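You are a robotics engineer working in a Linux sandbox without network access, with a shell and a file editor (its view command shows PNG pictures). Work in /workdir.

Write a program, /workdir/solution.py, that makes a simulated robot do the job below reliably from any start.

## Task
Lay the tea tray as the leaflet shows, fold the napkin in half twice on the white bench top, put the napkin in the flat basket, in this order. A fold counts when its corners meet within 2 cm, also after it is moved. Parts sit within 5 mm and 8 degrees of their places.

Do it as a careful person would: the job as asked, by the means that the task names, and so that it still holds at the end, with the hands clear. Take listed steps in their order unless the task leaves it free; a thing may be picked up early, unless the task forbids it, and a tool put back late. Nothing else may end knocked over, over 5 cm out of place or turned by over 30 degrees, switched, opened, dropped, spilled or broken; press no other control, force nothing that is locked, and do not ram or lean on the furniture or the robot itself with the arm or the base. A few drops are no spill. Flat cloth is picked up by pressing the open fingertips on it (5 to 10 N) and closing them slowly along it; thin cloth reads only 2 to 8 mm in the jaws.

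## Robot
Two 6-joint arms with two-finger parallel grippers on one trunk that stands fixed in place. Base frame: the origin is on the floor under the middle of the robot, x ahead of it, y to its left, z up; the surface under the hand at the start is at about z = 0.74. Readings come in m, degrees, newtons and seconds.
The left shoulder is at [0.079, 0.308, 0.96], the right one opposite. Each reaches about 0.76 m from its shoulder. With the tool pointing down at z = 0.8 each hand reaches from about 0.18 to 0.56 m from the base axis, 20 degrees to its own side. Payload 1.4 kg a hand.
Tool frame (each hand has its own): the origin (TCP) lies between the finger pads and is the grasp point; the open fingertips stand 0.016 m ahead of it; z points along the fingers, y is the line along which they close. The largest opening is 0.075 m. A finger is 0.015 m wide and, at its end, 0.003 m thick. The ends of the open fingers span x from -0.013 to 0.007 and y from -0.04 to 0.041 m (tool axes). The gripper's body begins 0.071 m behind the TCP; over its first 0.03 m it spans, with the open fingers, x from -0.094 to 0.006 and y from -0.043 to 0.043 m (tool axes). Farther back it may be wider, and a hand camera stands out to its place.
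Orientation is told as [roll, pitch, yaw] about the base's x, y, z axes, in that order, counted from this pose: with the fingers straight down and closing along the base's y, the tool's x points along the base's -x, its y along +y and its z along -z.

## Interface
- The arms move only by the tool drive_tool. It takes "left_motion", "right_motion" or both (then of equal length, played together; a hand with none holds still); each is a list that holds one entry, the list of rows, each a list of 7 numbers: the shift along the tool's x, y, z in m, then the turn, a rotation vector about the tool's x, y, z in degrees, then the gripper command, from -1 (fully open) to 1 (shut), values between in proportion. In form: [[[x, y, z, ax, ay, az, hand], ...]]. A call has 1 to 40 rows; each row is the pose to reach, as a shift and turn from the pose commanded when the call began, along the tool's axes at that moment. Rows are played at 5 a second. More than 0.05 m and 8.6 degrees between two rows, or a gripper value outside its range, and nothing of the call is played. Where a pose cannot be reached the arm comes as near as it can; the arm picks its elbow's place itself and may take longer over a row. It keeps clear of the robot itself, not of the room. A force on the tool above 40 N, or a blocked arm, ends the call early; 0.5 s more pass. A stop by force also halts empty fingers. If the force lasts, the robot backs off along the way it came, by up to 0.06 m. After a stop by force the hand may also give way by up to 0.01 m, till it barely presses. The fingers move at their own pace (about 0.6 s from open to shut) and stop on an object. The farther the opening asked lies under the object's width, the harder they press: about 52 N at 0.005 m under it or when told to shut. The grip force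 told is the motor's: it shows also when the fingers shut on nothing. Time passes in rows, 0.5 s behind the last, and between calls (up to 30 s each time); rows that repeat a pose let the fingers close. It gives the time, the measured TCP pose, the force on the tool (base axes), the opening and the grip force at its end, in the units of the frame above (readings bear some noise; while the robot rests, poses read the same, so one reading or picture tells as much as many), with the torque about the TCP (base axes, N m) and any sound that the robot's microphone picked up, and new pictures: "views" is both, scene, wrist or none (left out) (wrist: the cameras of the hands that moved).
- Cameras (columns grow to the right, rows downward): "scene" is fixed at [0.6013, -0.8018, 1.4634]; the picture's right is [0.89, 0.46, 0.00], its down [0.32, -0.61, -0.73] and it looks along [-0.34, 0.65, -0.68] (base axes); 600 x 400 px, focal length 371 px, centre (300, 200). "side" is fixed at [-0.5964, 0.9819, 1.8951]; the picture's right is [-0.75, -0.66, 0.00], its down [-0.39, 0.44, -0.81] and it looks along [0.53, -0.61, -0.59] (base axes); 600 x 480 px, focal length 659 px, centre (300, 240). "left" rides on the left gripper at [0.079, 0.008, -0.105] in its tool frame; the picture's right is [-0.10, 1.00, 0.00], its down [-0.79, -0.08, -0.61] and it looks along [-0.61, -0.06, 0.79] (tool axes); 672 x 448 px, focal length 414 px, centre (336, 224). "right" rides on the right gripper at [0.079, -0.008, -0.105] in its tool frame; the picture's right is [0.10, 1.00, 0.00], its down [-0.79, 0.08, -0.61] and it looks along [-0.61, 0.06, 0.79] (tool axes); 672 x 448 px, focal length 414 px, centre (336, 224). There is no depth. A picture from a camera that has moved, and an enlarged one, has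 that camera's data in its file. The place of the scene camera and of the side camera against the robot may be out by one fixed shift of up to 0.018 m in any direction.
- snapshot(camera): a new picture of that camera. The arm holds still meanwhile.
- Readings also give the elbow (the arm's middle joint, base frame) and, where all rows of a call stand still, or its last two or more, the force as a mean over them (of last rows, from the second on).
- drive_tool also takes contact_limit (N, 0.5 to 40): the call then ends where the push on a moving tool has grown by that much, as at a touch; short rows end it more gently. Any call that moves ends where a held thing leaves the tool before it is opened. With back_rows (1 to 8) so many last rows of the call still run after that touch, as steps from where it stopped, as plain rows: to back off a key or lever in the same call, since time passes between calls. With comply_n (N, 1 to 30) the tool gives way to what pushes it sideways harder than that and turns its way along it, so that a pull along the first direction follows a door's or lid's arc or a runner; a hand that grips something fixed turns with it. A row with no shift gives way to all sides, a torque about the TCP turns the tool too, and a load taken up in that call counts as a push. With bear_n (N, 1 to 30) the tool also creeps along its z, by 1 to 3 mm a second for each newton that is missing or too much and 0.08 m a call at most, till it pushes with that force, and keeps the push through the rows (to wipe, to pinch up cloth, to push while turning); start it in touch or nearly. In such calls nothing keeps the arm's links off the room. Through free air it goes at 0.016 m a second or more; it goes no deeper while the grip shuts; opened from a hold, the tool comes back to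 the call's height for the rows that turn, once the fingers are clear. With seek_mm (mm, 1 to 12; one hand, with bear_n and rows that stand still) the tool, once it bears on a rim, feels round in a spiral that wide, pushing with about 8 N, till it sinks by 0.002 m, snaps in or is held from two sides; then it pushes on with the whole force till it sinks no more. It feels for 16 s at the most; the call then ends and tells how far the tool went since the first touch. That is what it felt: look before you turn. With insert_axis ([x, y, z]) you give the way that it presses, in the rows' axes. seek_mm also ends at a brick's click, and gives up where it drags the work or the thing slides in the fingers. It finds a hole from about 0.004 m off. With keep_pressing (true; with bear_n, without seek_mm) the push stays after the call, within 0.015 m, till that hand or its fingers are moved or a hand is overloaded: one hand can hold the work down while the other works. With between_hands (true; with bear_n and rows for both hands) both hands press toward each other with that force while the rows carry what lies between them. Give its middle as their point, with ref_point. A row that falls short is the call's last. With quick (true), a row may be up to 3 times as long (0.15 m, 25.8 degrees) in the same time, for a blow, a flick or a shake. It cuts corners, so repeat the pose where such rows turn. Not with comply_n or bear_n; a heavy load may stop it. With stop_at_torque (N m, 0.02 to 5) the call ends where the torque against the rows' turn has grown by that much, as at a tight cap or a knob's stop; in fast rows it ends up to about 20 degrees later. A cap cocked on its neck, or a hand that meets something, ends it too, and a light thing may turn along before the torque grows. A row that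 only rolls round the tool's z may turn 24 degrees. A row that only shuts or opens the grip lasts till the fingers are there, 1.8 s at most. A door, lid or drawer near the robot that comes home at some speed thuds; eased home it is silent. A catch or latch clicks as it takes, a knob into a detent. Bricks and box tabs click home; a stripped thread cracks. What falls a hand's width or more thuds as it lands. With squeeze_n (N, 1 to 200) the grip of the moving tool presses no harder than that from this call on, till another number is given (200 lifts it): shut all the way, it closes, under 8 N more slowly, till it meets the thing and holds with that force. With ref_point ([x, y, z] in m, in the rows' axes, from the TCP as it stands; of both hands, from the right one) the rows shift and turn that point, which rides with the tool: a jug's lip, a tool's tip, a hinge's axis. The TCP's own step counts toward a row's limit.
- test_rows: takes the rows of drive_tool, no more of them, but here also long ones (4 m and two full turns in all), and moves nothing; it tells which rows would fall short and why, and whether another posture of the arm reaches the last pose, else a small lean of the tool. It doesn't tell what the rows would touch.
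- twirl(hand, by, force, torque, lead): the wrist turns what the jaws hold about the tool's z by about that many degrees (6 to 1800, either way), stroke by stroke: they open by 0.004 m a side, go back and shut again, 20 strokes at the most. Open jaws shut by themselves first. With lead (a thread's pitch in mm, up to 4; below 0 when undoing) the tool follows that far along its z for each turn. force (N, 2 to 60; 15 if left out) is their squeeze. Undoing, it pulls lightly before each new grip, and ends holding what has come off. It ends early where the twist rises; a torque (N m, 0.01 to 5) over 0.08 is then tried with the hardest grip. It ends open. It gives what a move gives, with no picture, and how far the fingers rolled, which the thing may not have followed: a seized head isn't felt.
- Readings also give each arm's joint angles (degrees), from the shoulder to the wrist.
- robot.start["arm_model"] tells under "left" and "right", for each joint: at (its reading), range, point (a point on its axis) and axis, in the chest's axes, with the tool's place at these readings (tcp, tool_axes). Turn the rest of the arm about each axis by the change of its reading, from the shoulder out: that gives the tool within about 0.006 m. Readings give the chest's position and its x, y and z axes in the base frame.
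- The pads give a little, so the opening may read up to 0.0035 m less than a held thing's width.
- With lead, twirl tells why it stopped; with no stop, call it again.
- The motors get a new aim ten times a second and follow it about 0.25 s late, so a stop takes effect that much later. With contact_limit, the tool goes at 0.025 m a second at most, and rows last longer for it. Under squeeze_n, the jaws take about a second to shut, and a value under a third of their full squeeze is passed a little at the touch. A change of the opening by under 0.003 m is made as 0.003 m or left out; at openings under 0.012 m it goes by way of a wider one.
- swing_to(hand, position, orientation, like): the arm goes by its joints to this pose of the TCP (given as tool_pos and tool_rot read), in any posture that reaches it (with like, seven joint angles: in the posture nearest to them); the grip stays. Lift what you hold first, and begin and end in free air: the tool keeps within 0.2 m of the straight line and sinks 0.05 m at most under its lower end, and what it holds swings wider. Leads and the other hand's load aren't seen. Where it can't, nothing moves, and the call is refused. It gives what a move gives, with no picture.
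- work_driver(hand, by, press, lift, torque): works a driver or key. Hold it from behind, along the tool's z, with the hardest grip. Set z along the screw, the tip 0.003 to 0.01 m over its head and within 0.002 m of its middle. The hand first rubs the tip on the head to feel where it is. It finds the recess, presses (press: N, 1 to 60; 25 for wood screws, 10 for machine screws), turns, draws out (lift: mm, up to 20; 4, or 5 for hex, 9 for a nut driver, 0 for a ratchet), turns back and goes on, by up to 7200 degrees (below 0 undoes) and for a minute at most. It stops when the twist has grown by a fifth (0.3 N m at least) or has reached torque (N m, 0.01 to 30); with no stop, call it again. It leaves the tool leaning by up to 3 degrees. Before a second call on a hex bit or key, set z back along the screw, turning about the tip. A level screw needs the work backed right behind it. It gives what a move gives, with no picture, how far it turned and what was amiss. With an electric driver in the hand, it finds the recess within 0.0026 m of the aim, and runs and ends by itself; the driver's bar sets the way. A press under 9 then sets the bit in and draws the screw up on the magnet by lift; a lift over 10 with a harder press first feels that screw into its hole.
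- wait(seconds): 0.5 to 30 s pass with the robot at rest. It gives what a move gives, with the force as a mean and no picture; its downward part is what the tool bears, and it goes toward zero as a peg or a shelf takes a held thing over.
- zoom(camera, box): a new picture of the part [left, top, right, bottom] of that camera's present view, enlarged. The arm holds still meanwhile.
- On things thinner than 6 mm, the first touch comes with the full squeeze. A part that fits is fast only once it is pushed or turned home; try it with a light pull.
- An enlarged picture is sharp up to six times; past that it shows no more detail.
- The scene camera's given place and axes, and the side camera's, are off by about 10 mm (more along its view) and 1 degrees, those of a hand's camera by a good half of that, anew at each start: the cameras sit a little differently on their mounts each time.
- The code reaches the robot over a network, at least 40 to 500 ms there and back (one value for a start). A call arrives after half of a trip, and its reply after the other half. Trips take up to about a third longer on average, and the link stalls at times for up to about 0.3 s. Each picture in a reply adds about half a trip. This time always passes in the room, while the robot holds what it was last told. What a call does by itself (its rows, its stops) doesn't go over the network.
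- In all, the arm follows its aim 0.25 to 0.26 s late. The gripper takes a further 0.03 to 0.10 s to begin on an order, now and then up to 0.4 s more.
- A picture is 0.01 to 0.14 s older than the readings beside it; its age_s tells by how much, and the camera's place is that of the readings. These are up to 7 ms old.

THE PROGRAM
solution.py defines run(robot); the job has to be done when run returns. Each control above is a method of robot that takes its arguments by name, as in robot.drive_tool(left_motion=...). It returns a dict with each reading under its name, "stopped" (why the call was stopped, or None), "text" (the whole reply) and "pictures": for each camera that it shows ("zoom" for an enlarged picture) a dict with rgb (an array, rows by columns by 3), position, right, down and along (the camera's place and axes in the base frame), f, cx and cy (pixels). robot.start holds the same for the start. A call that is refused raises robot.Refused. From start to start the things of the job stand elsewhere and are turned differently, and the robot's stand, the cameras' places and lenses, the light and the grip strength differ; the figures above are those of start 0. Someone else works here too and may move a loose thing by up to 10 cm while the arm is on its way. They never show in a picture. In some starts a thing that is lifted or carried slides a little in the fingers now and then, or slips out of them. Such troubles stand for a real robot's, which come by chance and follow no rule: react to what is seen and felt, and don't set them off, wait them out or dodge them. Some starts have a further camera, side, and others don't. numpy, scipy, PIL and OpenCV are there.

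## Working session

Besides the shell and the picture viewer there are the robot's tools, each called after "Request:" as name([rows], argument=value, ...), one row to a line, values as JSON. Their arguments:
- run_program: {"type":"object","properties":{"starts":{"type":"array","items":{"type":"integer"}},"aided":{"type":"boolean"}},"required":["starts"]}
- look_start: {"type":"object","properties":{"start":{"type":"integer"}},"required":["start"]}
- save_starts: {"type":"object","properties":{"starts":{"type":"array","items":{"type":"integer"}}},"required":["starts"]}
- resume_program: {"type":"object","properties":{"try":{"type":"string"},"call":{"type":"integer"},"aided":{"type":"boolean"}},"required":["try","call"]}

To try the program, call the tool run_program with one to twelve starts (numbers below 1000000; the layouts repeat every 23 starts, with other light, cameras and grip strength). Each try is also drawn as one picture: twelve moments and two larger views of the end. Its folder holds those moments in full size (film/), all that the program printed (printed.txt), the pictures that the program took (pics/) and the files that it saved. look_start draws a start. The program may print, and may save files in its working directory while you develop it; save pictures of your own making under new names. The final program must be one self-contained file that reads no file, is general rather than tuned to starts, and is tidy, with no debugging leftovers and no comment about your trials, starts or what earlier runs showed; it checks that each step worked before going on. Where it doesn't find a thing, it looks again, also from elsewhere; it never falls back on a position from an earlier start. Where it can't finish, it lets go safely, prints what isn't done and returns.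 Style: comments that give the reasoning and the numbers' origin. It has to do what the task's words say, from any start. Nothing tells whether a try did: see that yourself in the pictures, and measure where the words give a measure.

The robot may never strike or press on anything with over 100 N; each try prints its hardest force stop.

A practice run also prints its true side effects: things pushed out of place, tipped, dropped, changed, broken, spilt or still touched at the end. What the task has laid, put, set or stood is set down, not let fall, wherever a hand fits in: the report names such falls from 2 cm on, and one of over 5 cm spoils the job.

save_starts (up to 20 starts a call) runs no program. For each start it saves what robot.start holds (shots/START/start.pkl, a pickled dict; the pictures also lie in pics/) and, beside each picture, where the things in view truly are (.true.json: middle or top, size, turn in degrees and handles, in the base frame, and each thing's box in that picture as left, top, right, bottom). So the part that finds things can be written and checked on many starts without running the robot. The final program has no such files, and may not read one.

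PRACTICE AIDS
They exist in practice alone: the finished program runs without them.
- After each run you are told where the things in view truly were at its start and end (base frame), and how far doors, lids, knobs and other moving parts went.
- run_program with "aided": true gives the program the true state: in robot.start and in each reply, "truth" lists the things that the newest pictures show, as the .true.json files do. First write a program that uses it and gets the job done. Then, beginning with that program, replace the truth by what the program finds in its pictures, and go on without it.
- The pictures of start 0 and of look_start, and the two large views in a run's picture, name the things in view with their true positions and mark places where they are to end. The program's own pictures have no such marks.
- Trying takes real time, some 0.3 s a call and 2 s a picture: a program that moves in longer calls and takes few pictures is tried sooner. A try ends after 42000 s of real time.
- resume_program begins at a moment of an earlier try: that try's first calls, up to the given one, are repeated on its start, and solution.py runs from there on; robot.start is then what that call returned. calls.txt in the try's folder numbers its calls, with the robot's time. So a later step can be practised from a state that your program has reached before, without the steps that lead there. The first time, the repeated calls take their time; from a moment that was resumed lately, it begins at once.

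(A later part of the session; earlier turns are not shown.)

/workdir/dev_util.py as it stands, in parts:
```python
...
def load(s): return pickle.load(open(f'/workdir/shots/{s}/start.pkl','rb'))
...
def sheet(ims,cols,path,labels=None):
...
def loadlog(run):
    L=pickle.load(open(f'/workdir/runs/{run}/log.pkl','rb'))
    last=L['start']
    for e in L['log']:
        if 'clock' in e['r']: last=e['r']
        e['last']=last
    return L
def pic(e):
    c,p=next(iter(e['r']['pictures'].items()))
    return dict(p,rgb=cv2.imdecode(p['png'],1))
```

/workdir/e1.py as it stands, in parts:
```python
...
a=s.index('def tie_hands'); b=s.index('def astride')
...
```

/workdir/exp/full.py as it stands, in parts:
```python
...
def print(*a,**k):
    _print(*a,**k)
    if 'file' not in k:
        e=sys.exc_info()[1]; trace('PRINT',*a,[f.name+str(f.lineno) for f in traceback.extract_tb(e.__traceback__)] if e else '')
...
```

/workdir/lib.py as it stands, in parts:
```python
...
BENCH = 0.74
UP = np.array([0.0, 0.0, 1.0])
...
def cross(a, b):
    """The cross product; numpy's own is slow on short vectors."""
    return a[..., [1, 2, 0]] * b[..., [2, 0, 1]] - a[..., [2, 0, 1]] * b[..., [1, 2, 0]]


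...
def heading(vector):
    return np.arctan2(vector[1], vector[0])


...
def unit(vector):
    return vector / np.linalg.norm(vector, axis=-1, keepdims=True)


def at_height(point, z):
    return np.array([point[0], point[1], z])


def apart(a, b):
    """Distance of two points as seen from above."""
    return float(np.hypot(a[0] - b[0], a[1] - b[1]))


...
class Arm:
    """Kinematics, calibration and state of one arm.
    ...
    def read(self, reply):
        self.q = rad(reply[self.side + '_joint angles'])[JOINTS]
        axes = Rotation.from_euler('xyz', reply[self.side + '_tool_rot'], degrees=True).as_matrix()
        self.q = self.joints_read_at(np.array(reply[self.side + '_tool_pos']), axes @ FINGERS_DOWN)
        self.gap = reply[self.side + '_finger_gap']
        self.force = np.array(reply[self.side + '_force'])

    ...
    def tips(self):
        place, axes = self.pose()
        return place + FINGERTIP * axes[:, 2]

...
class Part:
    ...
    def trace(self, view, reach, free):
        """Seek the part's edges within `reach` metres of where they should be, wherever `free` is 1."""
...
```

```bash
cd /workdir && for s in 211 252 254 256 261 263; do echo "== $s"; awk '/===== fold/{f=1} f' runs/047_start$s/trace.txt | grep -v "slow\|unmoved\| flat \|pinched\| over \| fin \| drawn \| apex \|SHEET\| down \|=====" | cut -c1-130 | head -42; done
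```

```text
== 211
451 CLOTH [0.308,0.315] [0.325,-0.084,0.74] -2 1.0
469 laid [304,160,2] [300,158,1] [-2,155,1] [2,151,2] 1.9 1.9 
476 CLOTH [0.154,0.31] [0.465,-0.102,0.74] 7 1.0
478 LANDMARK Basket [-0.2,-3.4,5.8] -0.2
478 strip [299,158,2] [295,156,1] [-6,148,1] [-2,144,2] 75.0 74.7 
496 corner [296,155,2] [293,154,1] [7,169,44] [14,163,45] seen [9,163,43] off 3
502 hang [26,125,19] [21,136,25] [5,154,313] [10,145,310] 2.1 1.9 
508 lower [4,132,1] [-11,131,5] [58,155,94] [63,146,93] seen [-9,127,0] off 7
512 low [12,2,-10] [-3,1,-6] [-6,3,8] [-3,-6,7] at [-6,125,11] MAX 25 2.1 19.8 
520 CLOTH [0.158,0.16] [0.411,-0.084,0.74] 33 1.0
522 LANDMARK Basket [0.1,-3.5,1.6] -0.2
522 packet [18,3,-1] [3,1,0] [-16,1,-1] [-5,-5,1] at [12,155,2] MAX 33 75.0 75.0 154
542 gripped [18,3,-1] [3,2,0] [-17,1,-1] [-4,-6,1] at [21,155,2] MAX 35 75.0 3.0 
544 entry [1,-19,-1] [2,-3,0] [3,17,-1] [-5,6,1] at [166,206,2] MAX 36 75.0 2.6 
546 in [1,-22,0] [0,-6,0] [3,17,0] [-4,11,1] at [63,41,5] MAX 39 75.0 2.6 
552 CLOTH [0.148,0.166] [0.268,-0.41,0.74] 0 1.0
562 LANDMARK unseen
562 packet [21,1,0] [5,-1,0] [-16,4,0] [-9,-4,1] at [9,158,5] MAX 37 75.0 74.6 157
562 PRINT Trying again: the hands do not reach the folded napkin. ['work_napkin2828', 'stow2805']
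570 CLOTH [0.15,0.163] [0.267,-0.411,0.74] 1 1.0
570 PRINT All done. 
575 basket [1,-21,0] [-1,-5,0] [4,16,0] [-4,9,1] at [67,46,5] MAX 37 75.0 74.6 
== 252
393 CLOTH [0.307,0.312] [0.405,-0.112,0.74] 0 1.0
412 laid [301,157,2] [298,155,1] [-5,156,1] [-1,151,2] 1.9 1.9 
419 CLOTH [0.154,0.306] [0.422,-0.104,0.74] 15 0.97
421 LANDMARK Basket [0.3,-2.4,5.7] -0.0
421 strip [300,157,2] [296,154,1] [-5,152,1] [-1,148,2] 74.5 74.7 
437 corner [296,158,2] [292,155,1] [-3,153,30] [6,147,33] seen [1,147,33] off 3
443 hang [57,128,28] [41,137,35] [10,155,302] [14,143,305] 1.9 1.9 
449 lower [3,141,1] [-4,141,2] [57,156,89] [61,145,91] seen [0,135,0] off 5
453 low [2,1,-8] [-6,0,-8] [0,5,8] [4,-6,8] at [-2,135,9] MAX 19 1.9 19.9 
459 CLOTH [0.162,0.154] [0.398,-0.071,0.74] 22 1.0
461 LANDMARK Basket [0.4,-1.9,2.3] -0.1
461 packet [9,2,-1] [2,1,-1] [-10,3,-1] [-1,-5,3] at [9,156,2] MAX 18 74.5 75.0 151
482 gripped [7,2,-1] [0,2,-1] [-11,3,-1] [5,-7,4] at [12,155,2] MAX 19 74.5 2.2 
484 entry [0,-6,-1] [0,2,-1] [3,14,-1] [-3,-10,2] at [156,211,2] MAX 24 74.5 2.2 
486 in [-7,-3,-1] [-4,7,0] [7,12,1] [3,-15,1] at [71,41,6] MAX 27 74.5 2.2 
492 CLOTH [0.156,0.161] [0.284,-0.43,0.74] 6 1.0
502 LANDMARK unseen
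502 packet [3,-7,-1] [-6,-4,0] [-12,8,1] [15,3,1] at [12,161,6] MAX 27 74.5 75.0 160
502 PRINT Trying again: the hands do not reach the folded napkin. ['work_napkin2828', 'stow2805']
510 CLOTH [0.157,0.158] [0.283,-0.43,0.74] 6 0.99
520 LANDMARK unseen
520 packet [3,-7,-1] [-6,-4,0] [-12,8,1] [15,3,1] at [11,162,6] MAX 27 74.5 75.0 160
520 PRINT Trying again: the hands do not reach the folded napkin. ['work_napkin2828', 'stow2805']
528 CLOTH [0.155,0.159] [0.282,-0.43,0.74] 6 1.0
538 LANDMARK unseen
538 packet [3,-7,-1] [-6,-4,0] [-12,8,1] [15,3,1] at [11,162,6] MAX 27 74.5 75.0 161
538 PRINT Trying again: the hands do not reach the folded napkin. ['work_napkin2828', 'stow2805']
546 CLOTH [0.156,0.159] [0.282,-0.43,0.74] 6 1.0
546 PRINT Giving up: four attempts did not do it. ['run2856', 'g2965', 'put_napkin_away2847', 'work_napkin2836']
546 PRINT Not done: putting the napkin in the basket. 
551 basket [-7,-3,-1] [-4,6,0] [8,12,1] [3,-15,1] at [72,41,6] MAX 27 74.5 75.0 
== 254
501 CLOTH [0.308,0.314] [0.429,-0.047,0.74] -2 1.0
520 laid [305,155,2] [301,153,1] [-2,153,1] [2,148,2] 2.0 1.8 
527 CLOTH [0.155,0.312] [0.403,-0.063,0.74] 8 1.0
529 LANDMARK Basket [0.6,-2.1,4.7] -0.1
529 strip [306,153,2] [303,150,1] [0,151,1] [3,148,2] 74.6 74.9 
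551 corner [300,152,2] [297,149,1] [6,162,40] [14,155,43] seen [11,159,44] off 2
558 hang [61,135,30] [30,143,36] [6,155,299] [10,143,303] 2.0 2.1 
564 lower [-4,142,1] [-12,141,1] [58,155,90] [61,143,92] seen [-7,138,0] off 3
568 low [2,-1,-8] [-6,-2,-8] [0,7,7] [4,-4,9] at [-8,134,9] MAX 18 2.0 20.2 
574 CLOTH [0.158,0.155] [0.378,-0.045,0.74] 36 1.0
576 LANDMARK Basket [0.7,-1.6,-1.7] -0.1
576 packet [4,-3,-2] [-4,-3,-2] [-4,7,2] [4,-1,2] at [14,159,3] MAX 13 75.0 74.9 149
606 PRINT Trying again: the right hand has not got hold of the napkin. ['work_napkin2828', 'stow2807', 'take_packet2794', 'check_c
616 CLOTH [0.158,0.158] [0.383,-0.053,0.74] 34 1.0
618 LANDMARK Basket [0.8,-1.5,1.2] -0.1
618 packet [4,-3,-2] [-4,-4,-2] [-4,6,2] [4,0,2] at [18,157,3] MAX 12 75.0 75.0 151
645 PRINT Trying again: the right hand has not got hold of the napkin. ['work_napkin2828', 'stow2807', 'take_packet2794', 'check_c
655 CLOTH [0.159,0.158] [0.383,-0.056,0.74] 32 1.0
657 LANDMARK Basket [0.9,-1.6,3.7] -0.1
657 packet [4,-2,-2] [-5,-4,-2] [-4,7,2] [5,-1,2] at [16,157,3] MAX 12 75.0 75.0 153
683 PRINT Trying again: the right hand has not got hold of the napkin. ['work_napkin2828', 'stow2807', 'take_packet2794', 'check_c
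693 CLOTH [0.158,0.16] [0.382,-0.059,0.74] 30 1.0
695 LANDMARK Basket [0.9,-1.5,4.] -0.1
695 packet [4,-2,-2] [-5,-4,-2] [-5,7,1] [6,0,2] at [16,157,3] MAX 13 75.0 74.6 153
723 PRINT Trying again: the right hand has not got hold of the napkin. ['work_napkin2828', 'stow2807', 'take_packet2794', 'check_c
733 CLOTH [0.157,0.16] [0.379,-0.056,0.74] 25 1.0
733 PRINT Giving up: four attempts did not do it. ['run2856', 'g2965', 'put_napkin_away2847', 'work_napkin2836']
733 PRINT Not done: putting the napkin in the basket. 
738 basket [0,-4,-2] [-6,2,-2] [3,8,2] [3,-5,2] at [57,425,3] MAX 13 75.0 75.0 
== 256
482 CLOTH [0.308,0.314] [0.381,-0.046,0.74] -1 1.0
501 laid [309,153,2] [305,150,1] [2,156,1] [6,154,2] 2.0 1.8 
508 CLOTH [0.309,0.154] [0.466,-0.091,0.74] -2 1.0
510 LANDMARK Basket [1.7,-2.1,3.8] -0.1
510 slide [305,153,2] [301,150,1] [-2,147,1] [2,145,2] 74.4 75.0 
523 slid [318,134,2] [314,131,1] [15,147,1] [18,144,2] 0.0 0.0 
532 CLOTH [0.153,0.307] [0.492,-0.03,0.74] 22 1.0
532 strip [302,150,2] [299,147,1] [-5,143,1] [0,141,2] 75.0 74.8 
554 corner [298,148,2] [296,145,1] [9,163,43] [18,155,46] seen [10,160,40] off 6
561 hang [54,124,26] [42,130,31] [8,154,308] [11,142,309] 2.0 1.8 
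569 lower [-6,125,1] [-18,125,3] [39,139,96] [42,128,96] seen [-12,122,0] off 3
573 low [5,2,-11] [-6,2,-7] [0,4,9] [1,-8,9] at [-12,118,12] MAX 22 2.0 19.8 
579 CLOTH [0.162,0.153] [0.388,-0.011,0.74] 28 1.0
581 LANDMARK Basket [1.7,-1.1,0.6] -0.2
581 packet [11,1,-1] [-1,1,-1] [-10,3,-1] [0,-6,2] at [9,153,2] MAX 21 74.8 75.0 152
599 gripped [11,3,-1] [0,2,-1] [-11,4,-1] [0,-9,2] at [15,154,2] MAX 21 74.8 2.4 
601 entry [2,-12,-1] [4,1,-1] [4,11,-1] [-10,1,2] at [161,205,2] MAX 23 74.8 2.4 
603 in [0,-16,-1] [3,1,-1] [4,13,-1] [-7,1,2] at [81,30,6] MAX 29 74.8 2.2 
609 CLOTH [0.15,0.166] [0.354,-0.391,0.74] 6 1.0
619 LANDMARK unseen
619 packet [15,1,-1] [-2,3,0] [-13,3,-1] [0,-7,2] at [17,155,6] MAX 28 74.8 74.8 156
619 PRINT Trying again: the hands do not reach the folded napkin. ['work_napkin2828', 'stow2805']
625 CLOTH [0.165,0.161] [0.361,-0.391,0.74] 7 1.0
635 LANDMARK unseen
635 packet [15,1,-1] [-2,3,0] [-13,3,-1] [0,-7,2] at [16,156,6] MAX 28 74.8 74.8 154
635 PRINT Trying again: the hands do not reach the folded napkin. ['work_napkin2828', 'stow2805']
641 CLOTH [0.165,0.161] [0.36,-0.39,0.74] 7 1.0
651 LANDMARK unseen
651 packet [15,1,-1] [-2,3,0] [-13,3,-1] [0,-7,2] at [16,155,6] MAX 28 74.8 74.8 154
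651 PRINT Trying again: the hands do not reach the folded napkin. ['work_napkin2828', 'stow2805']
657 CLOTH [0.164,0.161] [0.36,-0.39,0.74] 7 1.0
657 PRINT Giving up: four attempts did not do it. ['run2856', 'g2965', 'put_napkin_away2847', 'work_napkin2836']
657 PRINT Not done: putting the napkin in the basket. 
662 basket [-1,-15,-1] [3,2,0] [5,13,-1] [-6,1,2] at [85,32,6] MAX 28 74.8 74.8 
== 261
426 CLOTH [0.308,0.313] [0.38,0.004,0.74] -1 1.0
446 laid [312,150,2] [308,149,1] [6,161,1] [10,152,2] 2.2 2.2 
455 CLOTH [0.155,0.307] [0.46,-0.144,0.74] 22 1.0
457 LANDMARK Basket [-2.2,-1.2,4.5] -0.1
457 strip [302,156,2] [298,154,1] [-4,154,1] [0,146,2] 74.9 74.9 
479 corner [292,153,2] [291,152,1] [-4,157,31] [5,148,38] seen [-1,146,37] off 7
485 hang [23,132,21] [18,129,26] [8,162,298] [14,148,302] 2.2 1.8 
491 lower [17,155,1] [3,151,2] [57,160,91] [62,146,94] seen [5,147,0] off 8
495 low [8,3,-7] [-6,-2,-6] [-5,6,3] [3,-7,9] at [6,148,8] MAX 20 2.2 19.4 
503 CLOTH [0.162,0.161] [0.425,-0.001,0.74] 27 1.0
505 LANDMARK Basket [-0.6,0.1,2.8] -0.1
505 packet [9,1,-1] [-5,-4,-1] [-6,6,-1] [3,-3,2] at [9,154,2] MAX 15 74.9 74.9 152
526 gripped [6,2,-1] [-7,-3,-1] [-4,5,-1] [5,-4,2] at [11,157,2] MAX 14 74.9 2.5 
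528 entry [5,-4,-1] [0,8,-1] [2,4,0] [-7,-8,1] at [155,223,2] MAX 17 74.9 2.2 
530 in [1,2,-1] [0,5,-1] [4,4,0] [-6,-11,2] at [78,35,6] MAX 18 74.9 2.5 
536 CLOTH [0.133,0.162] [0.299,-0.338,0.74] -9 1.0
536 PRINT All done. 
541 basket [1,2,-1] [0,4,-1] [5,5,0] [-6,-11,2] at [78,35,6] MAX 18 74.9 74.9 
== 263
393 CLOTH [0.309,0.315] [0.38,0.005,0.74] -2 1.0
412 laid [311,156,2] [308,152,1] [5,154,1] [9,150,2] 1.9 1.9 
421 CLOTH [0.154,0.311] [0.422,-0.084,0.74] 23 1.0
423 LANDMARK Basket [0.6,-1.4,4.1] -0.1
423 strip [303,154,2] [300,149,1] [-3,147,1] [1,144,2] 75.0 74.7 
440 corner [297,151,2] [295,146,1] [8,164,38] [15,156,42] seen [7,157,39] off 5
446 hang [50,127,25] [38,128,32] [12,155,311] [16,143,312] 2.2 1.9 
452 lower [25,139,1] [-17,144,1] [57,155,93] [61,143,94] seen [-17,139,0] off 21
456 low [29,-2,-9] [-14,2,-8] [-10,6,8] [-5,-6,10] at [-7,136,9] MAX 43 2.2 19.8 
462 CLOTH [0.155,0.155] [0.402,-0.011,0.74] 29 1.0
464 LANDMARK Basket [1.3,-1.2,-0.6] -0.2
464 packet [31,1,-1] [-12,0,-1] [-15,4,-1] [-4,-5,2] at [13,145,2] MAX 45 75.0 74.7 150
487 gripped [30,2,-1] [-14,3,-1] [-16,3,-1] [0,-8,2] at [19,143,2] MAX 45 75.0 3.1 
489 entry [3,-28,-1] [6,15,-1] [0,16,-1] [-8,-2,2] at [140,210,2] MAX 44 75.0 2.8 
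491 in [4,3,-1] [4,6,0] [-2,7,0] [-6,-16,2] at [59,47,6] MAX 24 75.0 2.8 
497 CLOTH [0.152,0.159] [0.275,-0.325,0.74] 2 1.0
497 PRINT All done. 
502 basket [4,2,-1] [5,5,0] [-2,7,0] [-7,-15,2] at [65,49,6] MAX 23 75.0 75.0 
```

View /workdir/runs/047_start248/film.png

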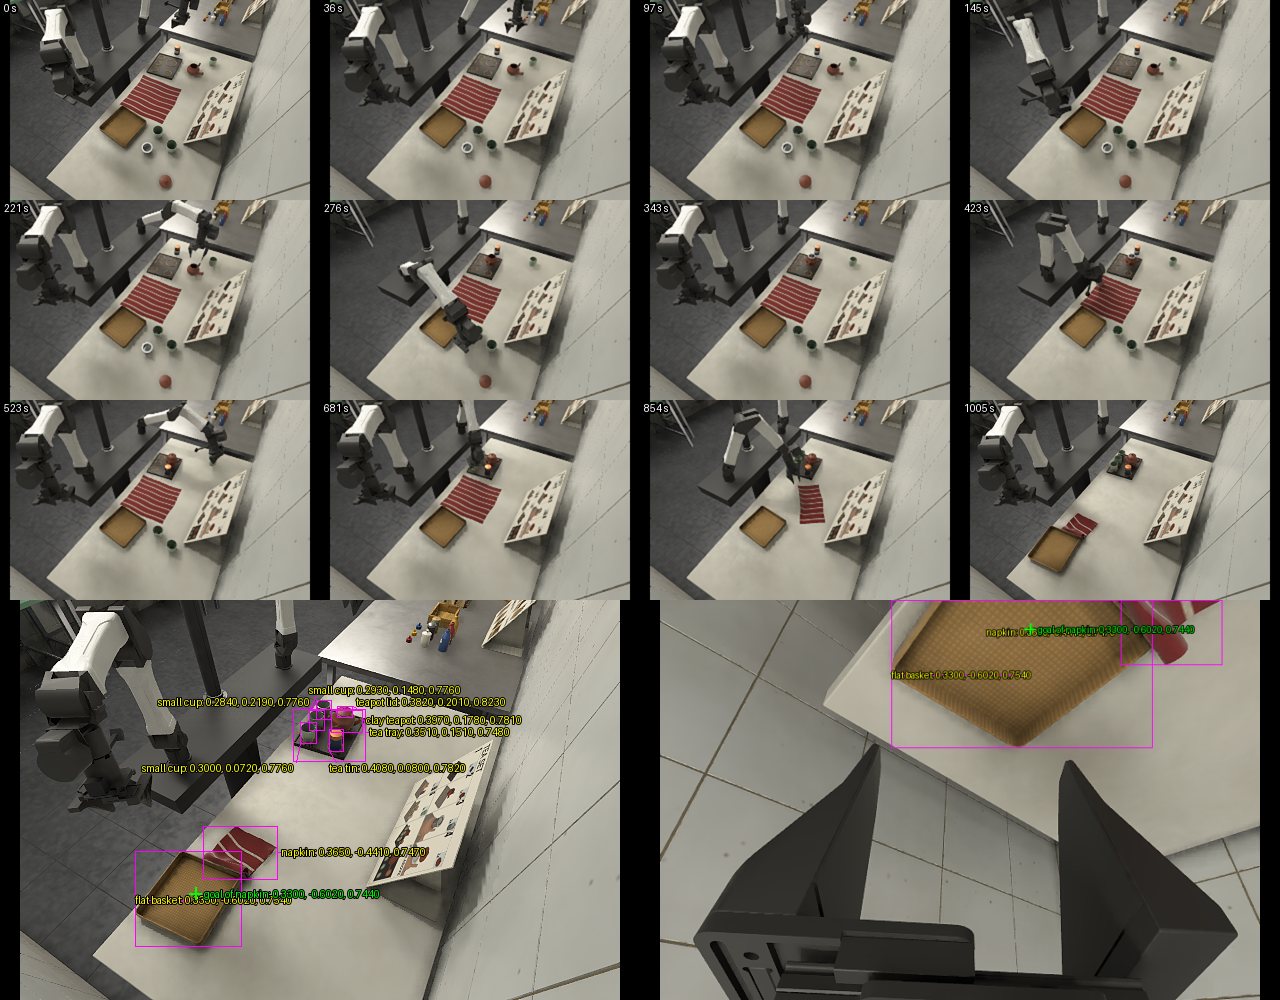

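```bash
cd /workdir && cat vw.py | head -30; python3 - <<'E'
import pickle
for s in (245,251,252,256,261,236):
    L=pickle.load(open(f'runs/047_start{s}/log.pkl','rb'))['log']
    print(s,[(l['n'],l['args'].get('camera')[0]) for l in L if l['call']=='snapshot' and l['n']>len(L)-150 and l['tag'] in('away','fold')][-22:])
E
```

```text
import sys
from dev_util import *
# vw.py cols scale RUN/start/n,n,n ...
cols=int(sys.argv[1]); sc=float(sys.argv[2]); ims=[];lab=[]
for spec in sys.argv[3:]:
    run,s,ns=spec.split('/'); L=loadlog(f'{run}_start{s}')
    for n in map(int,ns.split(',')):
        e=[e for e in L['log'] if e['r'].get('pictures') and e['n']<=n][-1]; im=pic(e)['rgb']
        if e['args'].get('camera') in('left','right'): im=im[::-1,::-1]
        ims.append(cv2.resize(im,(int(672*sc),int(448*sc)),interpolation=cv2.INTER_AREA)); lab.append(f"{s} {e['n']} {e['args'].get('camera','')[:1]}")
sheet(ims,cols,'v/a.png',lab)
245 [(413, 'r'), (415, 'r'), (417, 'r'), (421, 'r'), (442, 'r'), (444, 'r'), (446, 'r'), (450, 'r'), (463, 'r'), (465, 'r'), (467, 'r'), (479, 'l'), (482, 'l'), (493, 'l'), (503, 'r'), (505, 'r'), (507, 'r'), (511, 'r'), (535, 'r'), (537, 'r')]
251 [(350, 'r'), (352, 'r'), (354, 'r'), (358, 'r'), (377, 'r'), (379, 'r'), (381, 'r'), (385, 'r'), (399, 'r'), (401, 'r'), (403, 'r'), (405, 'r'), (420, 'l'), (423, 'l'), (436, 'l'), (446, 'r'), (448, 'r'), (452, 'r'), (476, 'r'), (478, 'r')]
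252 [(492, 'r'), (494, 'r'), (496, 'r'), (498, 'r'), (500, 'r'), (502, 'r'), (508, 'r'), (510, 'r'), (512, 'r'), (514, 'r'), (516, 'r'), (518, 'r'), (520, 'r'), (526, 'r'), (528, 'r'), (530, 'r'), (532, 'r'), (534, 'r'), (536, 'r'), (538, 'r'), (544, 'r'), (546, 'r')]
256 [(581, 'r'), (585, 'r'), (607, 'r'), (609, 'r'), (611, 'r'), (613, 'r'), (615, 'r'), (617, 'r'), (619, 'r'), (625, 'r'), (627, 'r'), (629, 'r'), (631, 'r'), (633, 'r'), (635, 'r'), (641, 'r'), (643, 'r'), (645, 'r'), (647, 'r'), (649, 'r'), (651, 'r'), (657, 'r')]
261 [(422, 'r'), (424, 'r'), (426, 'r'), (430, 'r'), (451, 'r'), (453, 'r'), (455, 'r'), (457, 'r'), (459, 'r'), (476, 'l'), (479, 'l'), (491, 'l'), (501, 'r'), (503, 'r'), (505, 'r'), (509, 'r'), (534, 'r'), (536, 'r')]
236 [(443, 'r'), (445, 'r'), (447, 'r'), (451, 'r'), (473, 'r'), (475, 'r'), (477, 'r'), (481, 'r'), (496, 'r'), (498, 'r'), (500, 'r'), (502, 'r'), (520, 'l'), (523, 'l'), (536, 'l'), (538, 'l'), (548, 'r'), (550, 'r'), (554, 'r'), (580, 'r'), (582, 'r')]
```

```bash
cd /workdir && cat > t124.py <<'E'
import sys
from dev_util import *
# crop round the napkin: t124.py cols RUN/start/n,n
cols=int(sys.argv[1]); ims=[];lab=[]
for spec in sys.argv[2:]:
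    run,s,ns=spec.split('/'); L=loadlog(f'{run}_start{s}')
    for n in map(int,ns.split(',')):
        e=[e for e in L['log'] if e['r'].get('pictures') and e['n']<=n][-1]; im=pic(e)['rgb'][::-1,::-1]
        f=im.astype(float); red=((f[...,0]>1.7*f[...,1])&(f[...,0]>1.5*f[...,2])&(f[...,0]>50)&(f[...,2]>.8*f[...,1])).astype(np.uint8)
        red=cv2.morphologyEx(red,cv2.MORPH_CLOSE,np.ones((15,15))); k,lb,st,c=cv2.connectedComponentsWithStats(red)
        i=1+st[1:,4].argmax(); x,y,w,h=st[i,:4]; m=max(w,h)//2+15; cx,cy=x+w//2,y+h//2
        im=cv2.getRectSubPix(np.ascontiguousarray(im),(2*m,2*m),(float(cx),float(cy)))
        im=(255*(np.clip(im/np.percentile(im,97),0,1))**.7).astype(np.uint8)
        ims.append(cv2.resize(im,(400,400),interpolation=cv2.INTER_CUBIC)); lab.append(f"{s} {e['n']}")
sheet(ims,cols,'v/a.png',lab)
E
python3 t124.py 4 047/245/505,511,535,537 047/251/446,452,476,478 047/256/579,585,607,609 047/261/503,509,534,536
```

```text
(no output)
```

View /workdir/v/a.png

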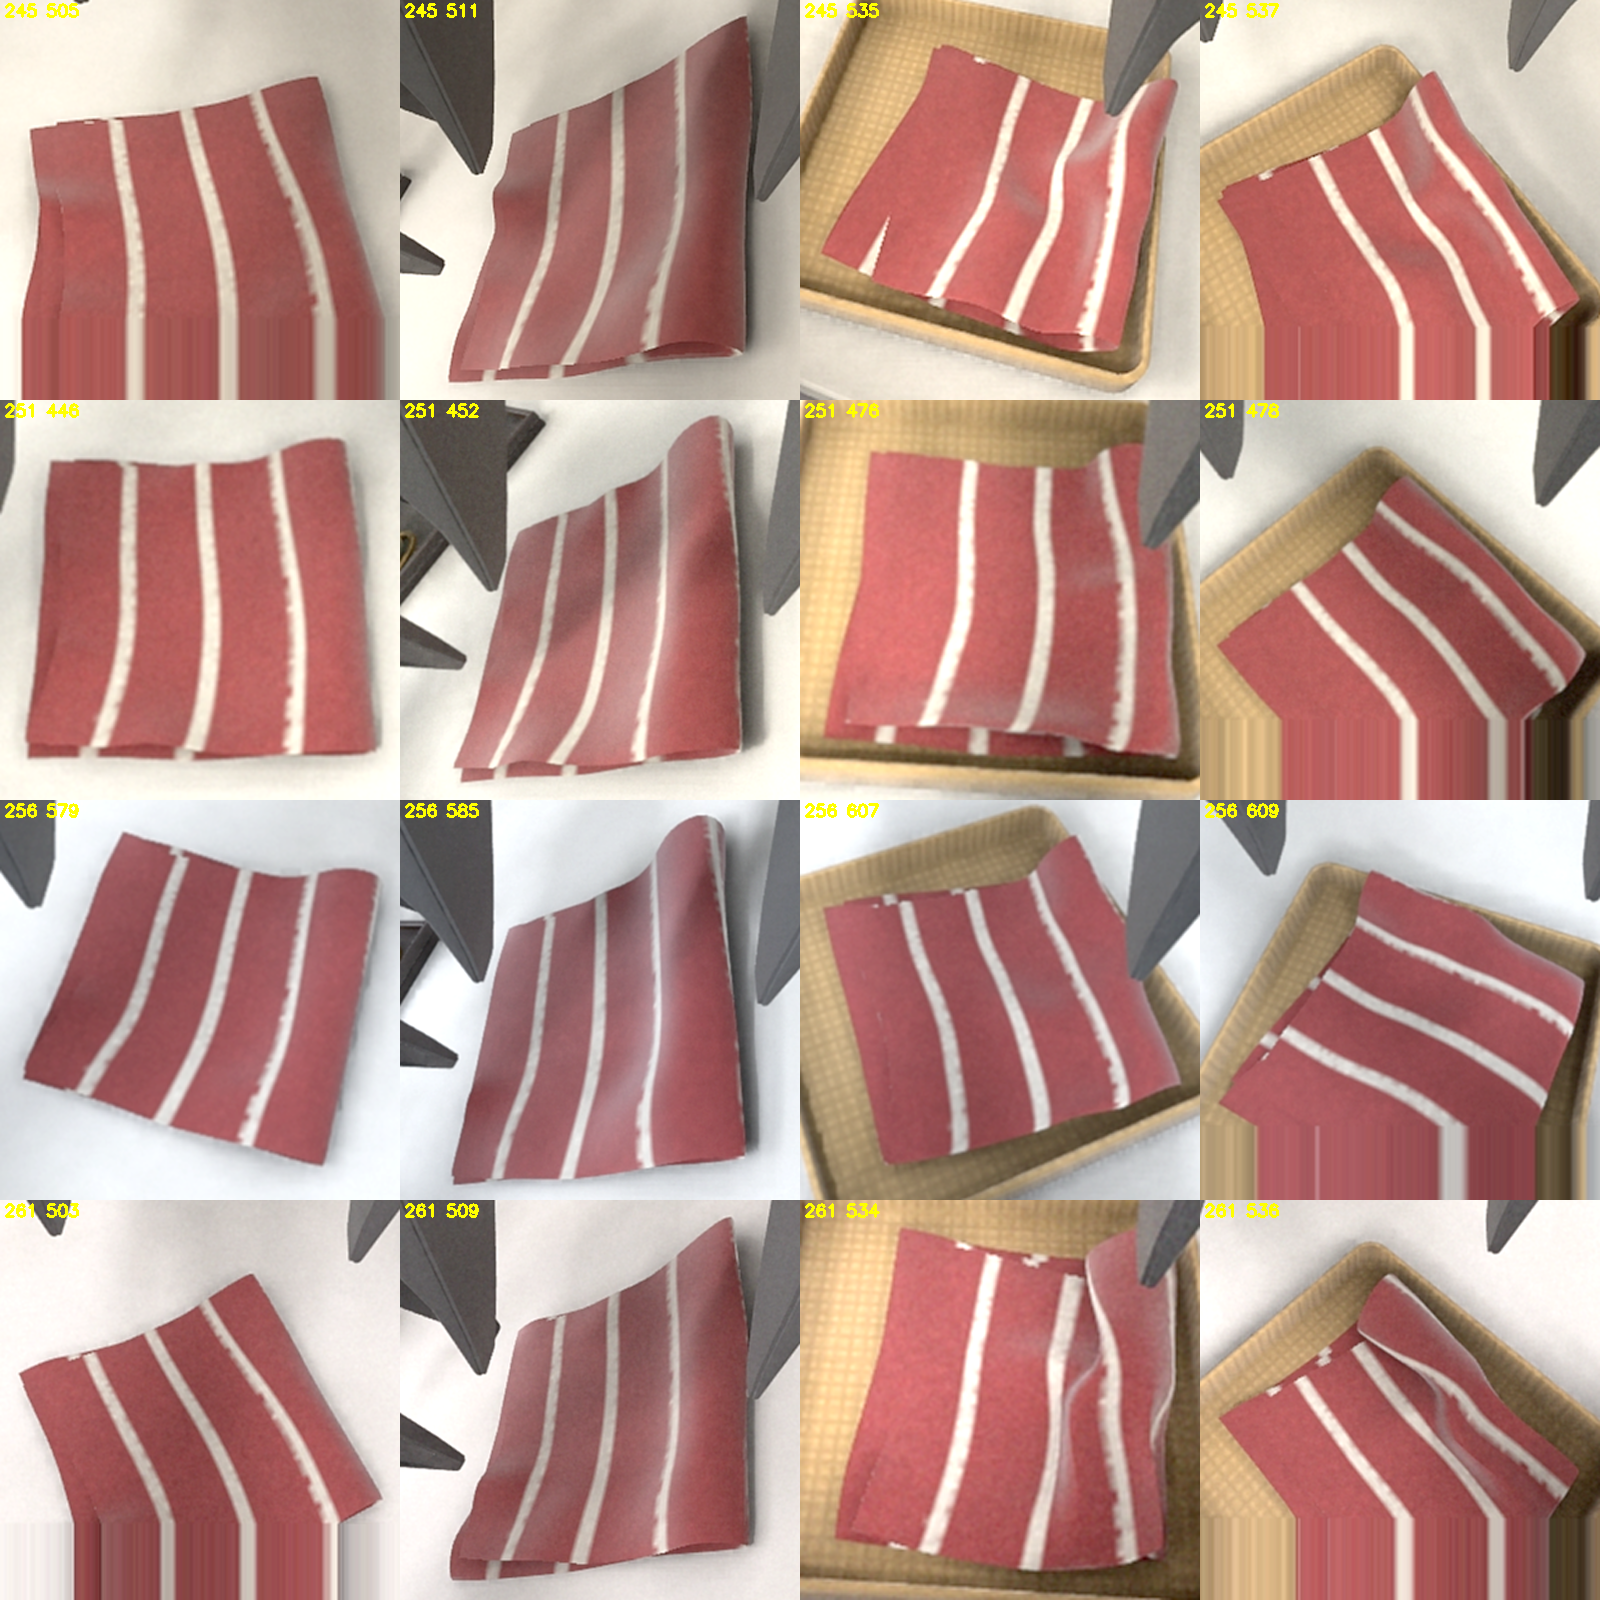

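```bash
cd /workdir && cat dev_util.py | head -40; cat t109.py | head -30; cat t110.py
```

```text
import pickle, json, numpy as np, cv2
from PIL import Image
def load(s): return pickle.load(open(f'/workdir/shots/{s}/start.pkl','rb'))
def truth(s):
    import glob
    out=[]
    for f in glob.glob(f'/workdir/shots/{s}/pics/*.true.json'):
        for t in json.load(open(f))['things']:
            key=(t['name'],tuple(t.get('centre',t.get('top'))))
            if key not in [k for k,_ in out]: out.append((key,t))
    return [t for _,t in out]
def sheet(ims,cols,path,labels=None):
    h=max(i.shape[0] for i in ims); w=max(i.shape[1] for i in ims)
    rows=(len(ims)+cols-1)//cols
    S=np.zeros((rows*h,cols*w,3),np.uint8)
    for k,i in enumerate(ims):
        i=np.ascontiguousarray(i).copy()
        if i.ndim==2: i=np.dstack([i]*3)
        if labels: cv2.putText(i,str(labels[k]),(4,16),0,0.55,(255,255,0),2)
        S[k//cols*h:k//cols*h+i.shape[0],k%cols*w:k%cols*w+i.shape[1]]=i
    Image.fromarray(S).save(path)
def loadlog(run):
    L=pickle.load(open(f'/workdir/runs/{run}/log.pkl','rb'))
    last=L['start']
    for e in L['log']:
        if 'clock' in e['r']: last=e['r']
        e['last']=last
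    return L
def pic(e):
    c,p=next(iter(e['r']['pictures'].items()))
    return dict(p,rgb=cv2.imdecode(p['png'],1))
import glob,re,sys
for d in sorted(glob.glob(f'runs/{sys.argv[1]}_start*')):
    if len(sys.argv)>2 and d[-3:] not in sys.argv[2:]: continue
    on=False; row=''
    for l in open(d+'/trace.txt'):
        w=l.split()
        if len(w)<2: continue
        if w[1]=='VARIANT':
            if row: print(row)
            on=True; row=f"{d[-3:]} {'/'.join(w[3:])}:"
        elif on and 'MAX' in l:
            v=[list(map(int,m.split(','))) for m in re.findall(r'\[(-?\d+,-?\d+,-?\d+)\]',l)]; m=re.search(r'MAX (\d+)',l)[1]
            d43=','.join(str(a-b) for a,b in zip(v[3],v[2]))
            if w[1] in('packet','gripped','done','basket'): row+=f" {w[1][:3]} {m}({d43})"+(' g'+l.split('MAX')[1].split()[2] if w[1]=='gripped' else '')+(f' at{v[4][0]},{v[4][1]},{v[4][2]}' if w[1]=='basket' else '')
            else: row+=f' {w[1][:3]} {m}'
        elif on and w[1] in('EMPTY','GAVE','STOP','no','travel'): row+=' '+' '.join(w[1:7])[:40]
    if row: print(row)
import sys
from dev_util import *
# t110.py RUN_start a b : compact list of calls
L=loadlog(sys.argv[1]); a,b=int(sys.argv[2]),int(sys.argv[3])
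f=lambda v,k=1:str(np.round(np.array(v)*k).astype(int).tolist()).replace(' ','')
for e in L['log']:
    if not a<=e['n']<=b: continue
    r=e['last']; A=e['args']; s=f"{e['n']} {e.get('name',e.get('call',''))[:5]}"
    for side in('left','right'):
        m=A.get(side+'_motion')
        if m or A.get('hand')==side or A.get('camera')==side:
            s+=f" {side[0].upper()}"+(f" {len(m[0])}r first{f(m[0][0][:3],1e3)}{f(m[0][0][3:6])}" if m else '')+f" p{f(r[side+'_tool_pos'],1e3)} F{f(r[side+'_force'])} g{r[side+'_finger_gap']*1e3:.0f}"
    s+=' '+' '.join(f'{k}={v}' for k,v in A.items() if k in('contact_limit','squeeze_n'))
    if e['r'].get('stopped') or 'refused' in e['r'] : s+=' STOP '+str(e['r'].get('stopped') or e['r'])[:90]
    if 'out of reach' in e['r'].get('text',''): s+=' OOR'
    print(s)
```

```bash
cd /workdir && cat > t125.py <<'E'
import sys,glob,re
from dev_util import *
exec(open('lib.py').read()); trace=lambda *a:None
# radial/tangential corner offsets about the right fingertips for the stow stages
def armof(L,side):
    a=Arm(L['start'],side); a.offset,a.shift,a.mount,a.mount_axes=L['cal'][side]; return a
for d in sorted(glob.glob(f'runs/{sys.argv[1]}_start*')):
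    L=loadlog(d[5:]); a=armof(L,'right'); rows=[l.split() for l in open(d+'/trace.txt')]
    print(d[-3:]); ref=None
    for w in rows:
        if len(w)>2 and w[1] in('gripped','entry','in'):
            n=int(w[0]); todo=[(w[1],n)]
            if w[1]=='gripped': todo=[('before',n-20),('gripped',n),('lift',n+1)]
            if w[1]=='in': todo=[('over',n-1),('in',n)]
            for lab,k in todo:
                e=L['log'][(n if lab=='before' else k)-1]; a.read(e['last']); tip=a.tips()
                t=[t for t in L['log'][k-1]['last'].get('truth',[]) if t['name']=='napkin']
                if not t: continue
                C=np.array(t[0]['own_corners'])[[2,1,0,3]]; m=C.mean(0); r=unit(at_height(m-tip,0)); tt=cross(UP,r)
                print('  %-8s'%lab,'dist %3.0f az %4.0f'%(apart(m,tip)*1e3,np.degrees(heading(r))),'tipz %2.0f'%((tip[2]-BENCH)*1e3),'rad',((C-m)@r*1e3).round().astype(int),'tan',((C-m)@tt*1e3).round().astype(int),'max %d'%(cdist(C,C).max()*1e3),'gap %.1f'%(a.gap*1e3),'top %d'%((t[0]['top_z']-BENCH)*1e3))
E
python3 t125.py 047
```

```text
211
  before   dist 167 az   78 tipz 11 rad [-11  -1  12   0] tan [-14  -3  10   8] max 33 gap 3.0 top 22
  gripped  dist 160 az   76 tipz 11 rad [-11   0  12  -1] tan [-15  -3  11   7] max 35 gap 3.0 top 33
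  lift     dist 157 az   77 tipz 25 rad [-11  -1  13  -1] tan [-16  -3  12   7] max 36 gap 2.6 top 45
  entry    dist 155 az   37 tipz 49 rad [-11  -1  12  -1] tan [-16  -4  12   8] max 36 gap 2.6 top 69
  over     dist 153 az   44 tipz 27 rad [-10   0  11   0] tan [-15  -4  11   8] max 33 gap 2.6 top 50
  in       dist 149 az   44 tipz 18 rad [-15  -4  14   5] tan [-16  -4  10  11] max 39 gap 2.6 top 43
236
  before   dist 162 az   80 tipz  9 rad [-5  1  9 -4] tan [-1 -1  5 -3] max 15 gap 2.9 top 23
  gripped  dist 159 az   79 tipz  9 rad [-4  2  9 -7] tan [ 1  0  4 -5] max 17 gap 2.9 top 29
  lift     dist 157 az   80 tipz 22 rad [-2  3  7 -9] tan [ 0 -1  5 -4] max 18 gap 2.5 top 42
  entry    dist 145 az   44 tipz 50 rad [ -1   4   8 -10] tan [ 0  1  7 -8] max 23 gap 2.5 top 70
  over     dist 154 az   36 tipz 24 rad [  0   3   7 -11] tan [ 1  0  6 -8] max 22 gap 2.5 top 48
  in       dist 158 az   35 tipz 15 rad [  1   2   7 -10] tan [ 1  0  7 -8] max 22 gap 2.5 top 39
239
  before   dist 124 az   70 tipz  9 rad [ 0 -8  7  1] tan [-6 17 -8 -3] max 29 gap 2.6 top 43
  gripped  dist 123 az   69 tipz  9 rad [  1 -14  12   1] tan [  0  25 -13 -12] max 46 gap 2.6 top 29
  lift     dist 128 az   71 tipz 24 rad [  3 -10   8  -2] tan [-4 21 -8 -9] max 34 gap 2.4 top 42
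  entry    dist 126 az   62 tipz 51 rad [ 4 -7  7 -5] tan [ -4  22  -7 -10] max 32 gap 2.4 top 66
  over     dist 150 az   46 tipz 26 rad [ 28  12 -15 -25] tan [-25   9  14   3] max 59 gap 2.4 top 41
  in       dist 152 az   47 tipz 16 rad [ 26  12 -13 -25] tan [-27   8  13   5] max 60 gap 2.4 top 32
245
  before   dist 157 az   63 tipz 14 rad [-2  2  6 -6] tan [-7  3  5  0] max 13 gap 2.6 top 20
  gripped  dist 155 az   62 tipz 14 rad [  2   6   6 -15] tan [-7  2  7 -2] max 23 gap 2.6 top 36
  lift     dist 153 az   65 tipz 22 rad [  4   7   5 -16] tan [-8  2  8 -3] max 24 gap 2.3 top 41
  entry    dist 144 az   44 tipz 47 rad [  4   7   5 -16] tan [-7  3  9 -5] max 25 gap 2.3 top 64
  over     dist 153 az   45 tipz 26 rad [  6   7   4 -17] tan [ -1   3   9 -11] max 29 gap 2.3 top 50
  in       dist 147 az   46 tipz 17 rad [  6   6   4 -16] tan [ -1   2   9 -10] max 28 gap 2.3 top 50
247
  before   dist 161 az   73 tipz 16 rad [-8  0  8  0] tan [-20  -3  10  13] max 42 gap 2.9 top 25
  gripped  dist 159 az   73 tipz 16 rad [-9 -1 11 -1] tan [-23  -7  17  13] max 45 gap 2.9 top 40
  lift     dist 157 az   76 tipz 25 rad [-10   0  11  -1] tan [-24  -8  18  14] max 48 gap 2.5 top 48
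  entry    dist 145 az   41 tipz 53 rad [-10  -1  11   0] tan [-24  -7  17  14] max 47 gap 2.5 top 75
  over     dist 154 az   43 tipz 29 rad [-9  1 10 -2] tan [-17  -3  12   8] max 34 gap 2.5 top 54
  in       dist 154 az   40 tipz 23 rad [-9  0 10 -2] tan [-16  -3  11   8] max 33 gap 2.5 top 50
248
  before   dist 164 az   80 tipz 13 rad [-5  2  7 -3] tan [-6  0  1  5] max 19 gap 2.6 top 22
  gripped  dist 160 az   78 tipz 13 rad [-5  2  9 -6] tan [-7  0  4  2] max 18 gap 2.6 top 35
  lift     dist 158 az   84 tipz 21 rad [-3  2 10 -9] tan [-6  1  6 -1] max 20 gap 2.3 top 42
  entry    dist 145 az   43 tipz 48 rad [ -3   3  11 -10] tan [ -3   4   9 -10] max 28 gap 2.3 top 68
  over     dist 152 az   42 tipz 23 rad [ -3   3  10 -10] tan [ -3   5   7 -10] max 27 gap 2.3 top 55
  in       dist 151 az   39 tipz 15 rad [-3  2 10 -9] tan [-3  5  8 -9] max 26 gap 2.3 top 55
251
  before   dist 166 az   87 tipz  9 rad [-6 -1  9 -2] tan [-8 -2  6  4] max 20 gap 2.5 top 22
  gripped  dist 162 az   86 tipz  9 rad [-5  1 10 -6] tan [-7 -2  7  3] max 20 gap 2.5 top 29
  lift     dist 159 az   87 tipz 25 rad [-3  1 10 -8] tan [-8 -2  8  2] max 20 gap 2.5 top 44
  entry    dist 146 az   43 tipz 52 rad [-2  2  9 -9] tan [-6 -1  9 -2] max 21 gap 2.2 top 72
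  over     dist 154 az   41 tipz 28 rad [  1   2   8 -11] tan [ 0  0  7 -7] max 23 gap 2.2 top 51
  in       dist 159 az   43 tipz 16 rad [  1   2   7 -10] tan [ 0  0  7 -7] max 22 gap 2.2 top 41
252
  before   dist 166 az   69 tipz 10 rad [-5 -1  9 -3] tan [-7 -2  5  5] max 18 gap 2.2 top 21
  gripped  dist 163 az   68 tipz 10 rad [-3  1 10 -8] tan [-6 -1  6  1] max 19 gap 2.2 top 30
  lift     dist 160 az   70 tipz 24 rad [-3  1 11 -9] tan [-6  0  7 -1] max 22 gap 2.2 top 43
  entry    dist 149 az   48 tipz 50 rad [-4  1 12 -9] tan [-5  2  8 -5] max 24 gap 2.2 top 69
  over     dist 155 az   49 tipz 27 rad [-3  1 12 -9] tan [  5   6   3 -14] max 27 gap 2.2 top 49
  in       dist 157 az   48 tipz 16 rad [-7  2 13 -8] tan [  2   7   4 -13] max 27 gap 2.2 top 45
254
256
  before   dist 166 az   73 tipz  7 rad [-7  2 10 -4] tan [-8  0  4  4] max 21 gap 2.4 top 21
  gripped  dist 162 az   72 tipz  7 rad [-6  2 10 -6] tan [-9 -2  5  6] max 21 gap 2.4 top 27
  lift     dist 159 az   71 tipz 24 rad [-6  2 11 -7] tan [-10  -1   5   6] max 22 gap 2.4 top 41
  entry    dist 148 az   52 tipz 49 rad [-6  3 10 -7] tan [-11  -2   6   7] max 23 gap 2.4 top 67
  over     dist 155 az   51 tipz 27 rad [-7  3 10 -6] tan [-12  -2   9   4] max 26 gap 2.2 top 51
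  in       dist 157 az   50 tipz 14 rad [-9  3 11 -5] tan [-13  -1   8   5] max 29 gap 2.2 top 53
261
  before   dist 164 az   77 tipz 13 rad [-6  2  8 -4] tan [-6  7  0  0] max 15 gap 2.5 top 16
  gripped  dist 165 az   75 tipz 13 rad [-3  3  7 -7] tan [-6  7 -1  0] max 14 gap 2.5 top 31
  lift     dist 167 az   77 tipz 22 rad [  0   5   5 -10] tan [-6  5  1  0] max 16 gap 2.5 top 35
  entry    dist 156 az   43 tipz 50 rad [  0   6   4 -10] tan [-6  5  1  0] max 17 gap 2.2 top 63
  over     dist 159 az   41 tipz 27 rad [  4   5   4 -13] tan [ 0  3  1 -4] max 19 gap 2.2 top 39
  in       dist 161 az   37 tipz 18 rad [  2   3   6 -12] tan [ 1  4  0 -5] max 18 gap 2.5 top 49
263
  before   dist 155 az   76 tipz  9 rad [-23   9  14   0] tan [-21   8   7   6] max 45 gap 3.1 top 28
  gripped  dist 149 az   75 tipz  9 rad [-21  12  14  -5] tan [-21   7   8   6] max 45 gap 3.1 top 37
  lift     dist 146 az   80 tipz 25 rad [-20  12  14  -6] tan [-21   7  10   4] max 45 gap 2.8 top 43
  entry    dist 136 az   50 tipz 51 rad [-18  15  11  -8] tan [-22   6  11   4] max 44 gap 2.8 top 69
  over     dist 150 az   50 tipz 26 rad [  6   8   3 -17] tan [ 0  1  6 -7] max 26 gap 2.8 top 48
  in       dist 152 az   53 tipz 15 rad [  5   7   4 -16] tan [-1  1  6 -6] max 24 gap 2.8 top 37
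```

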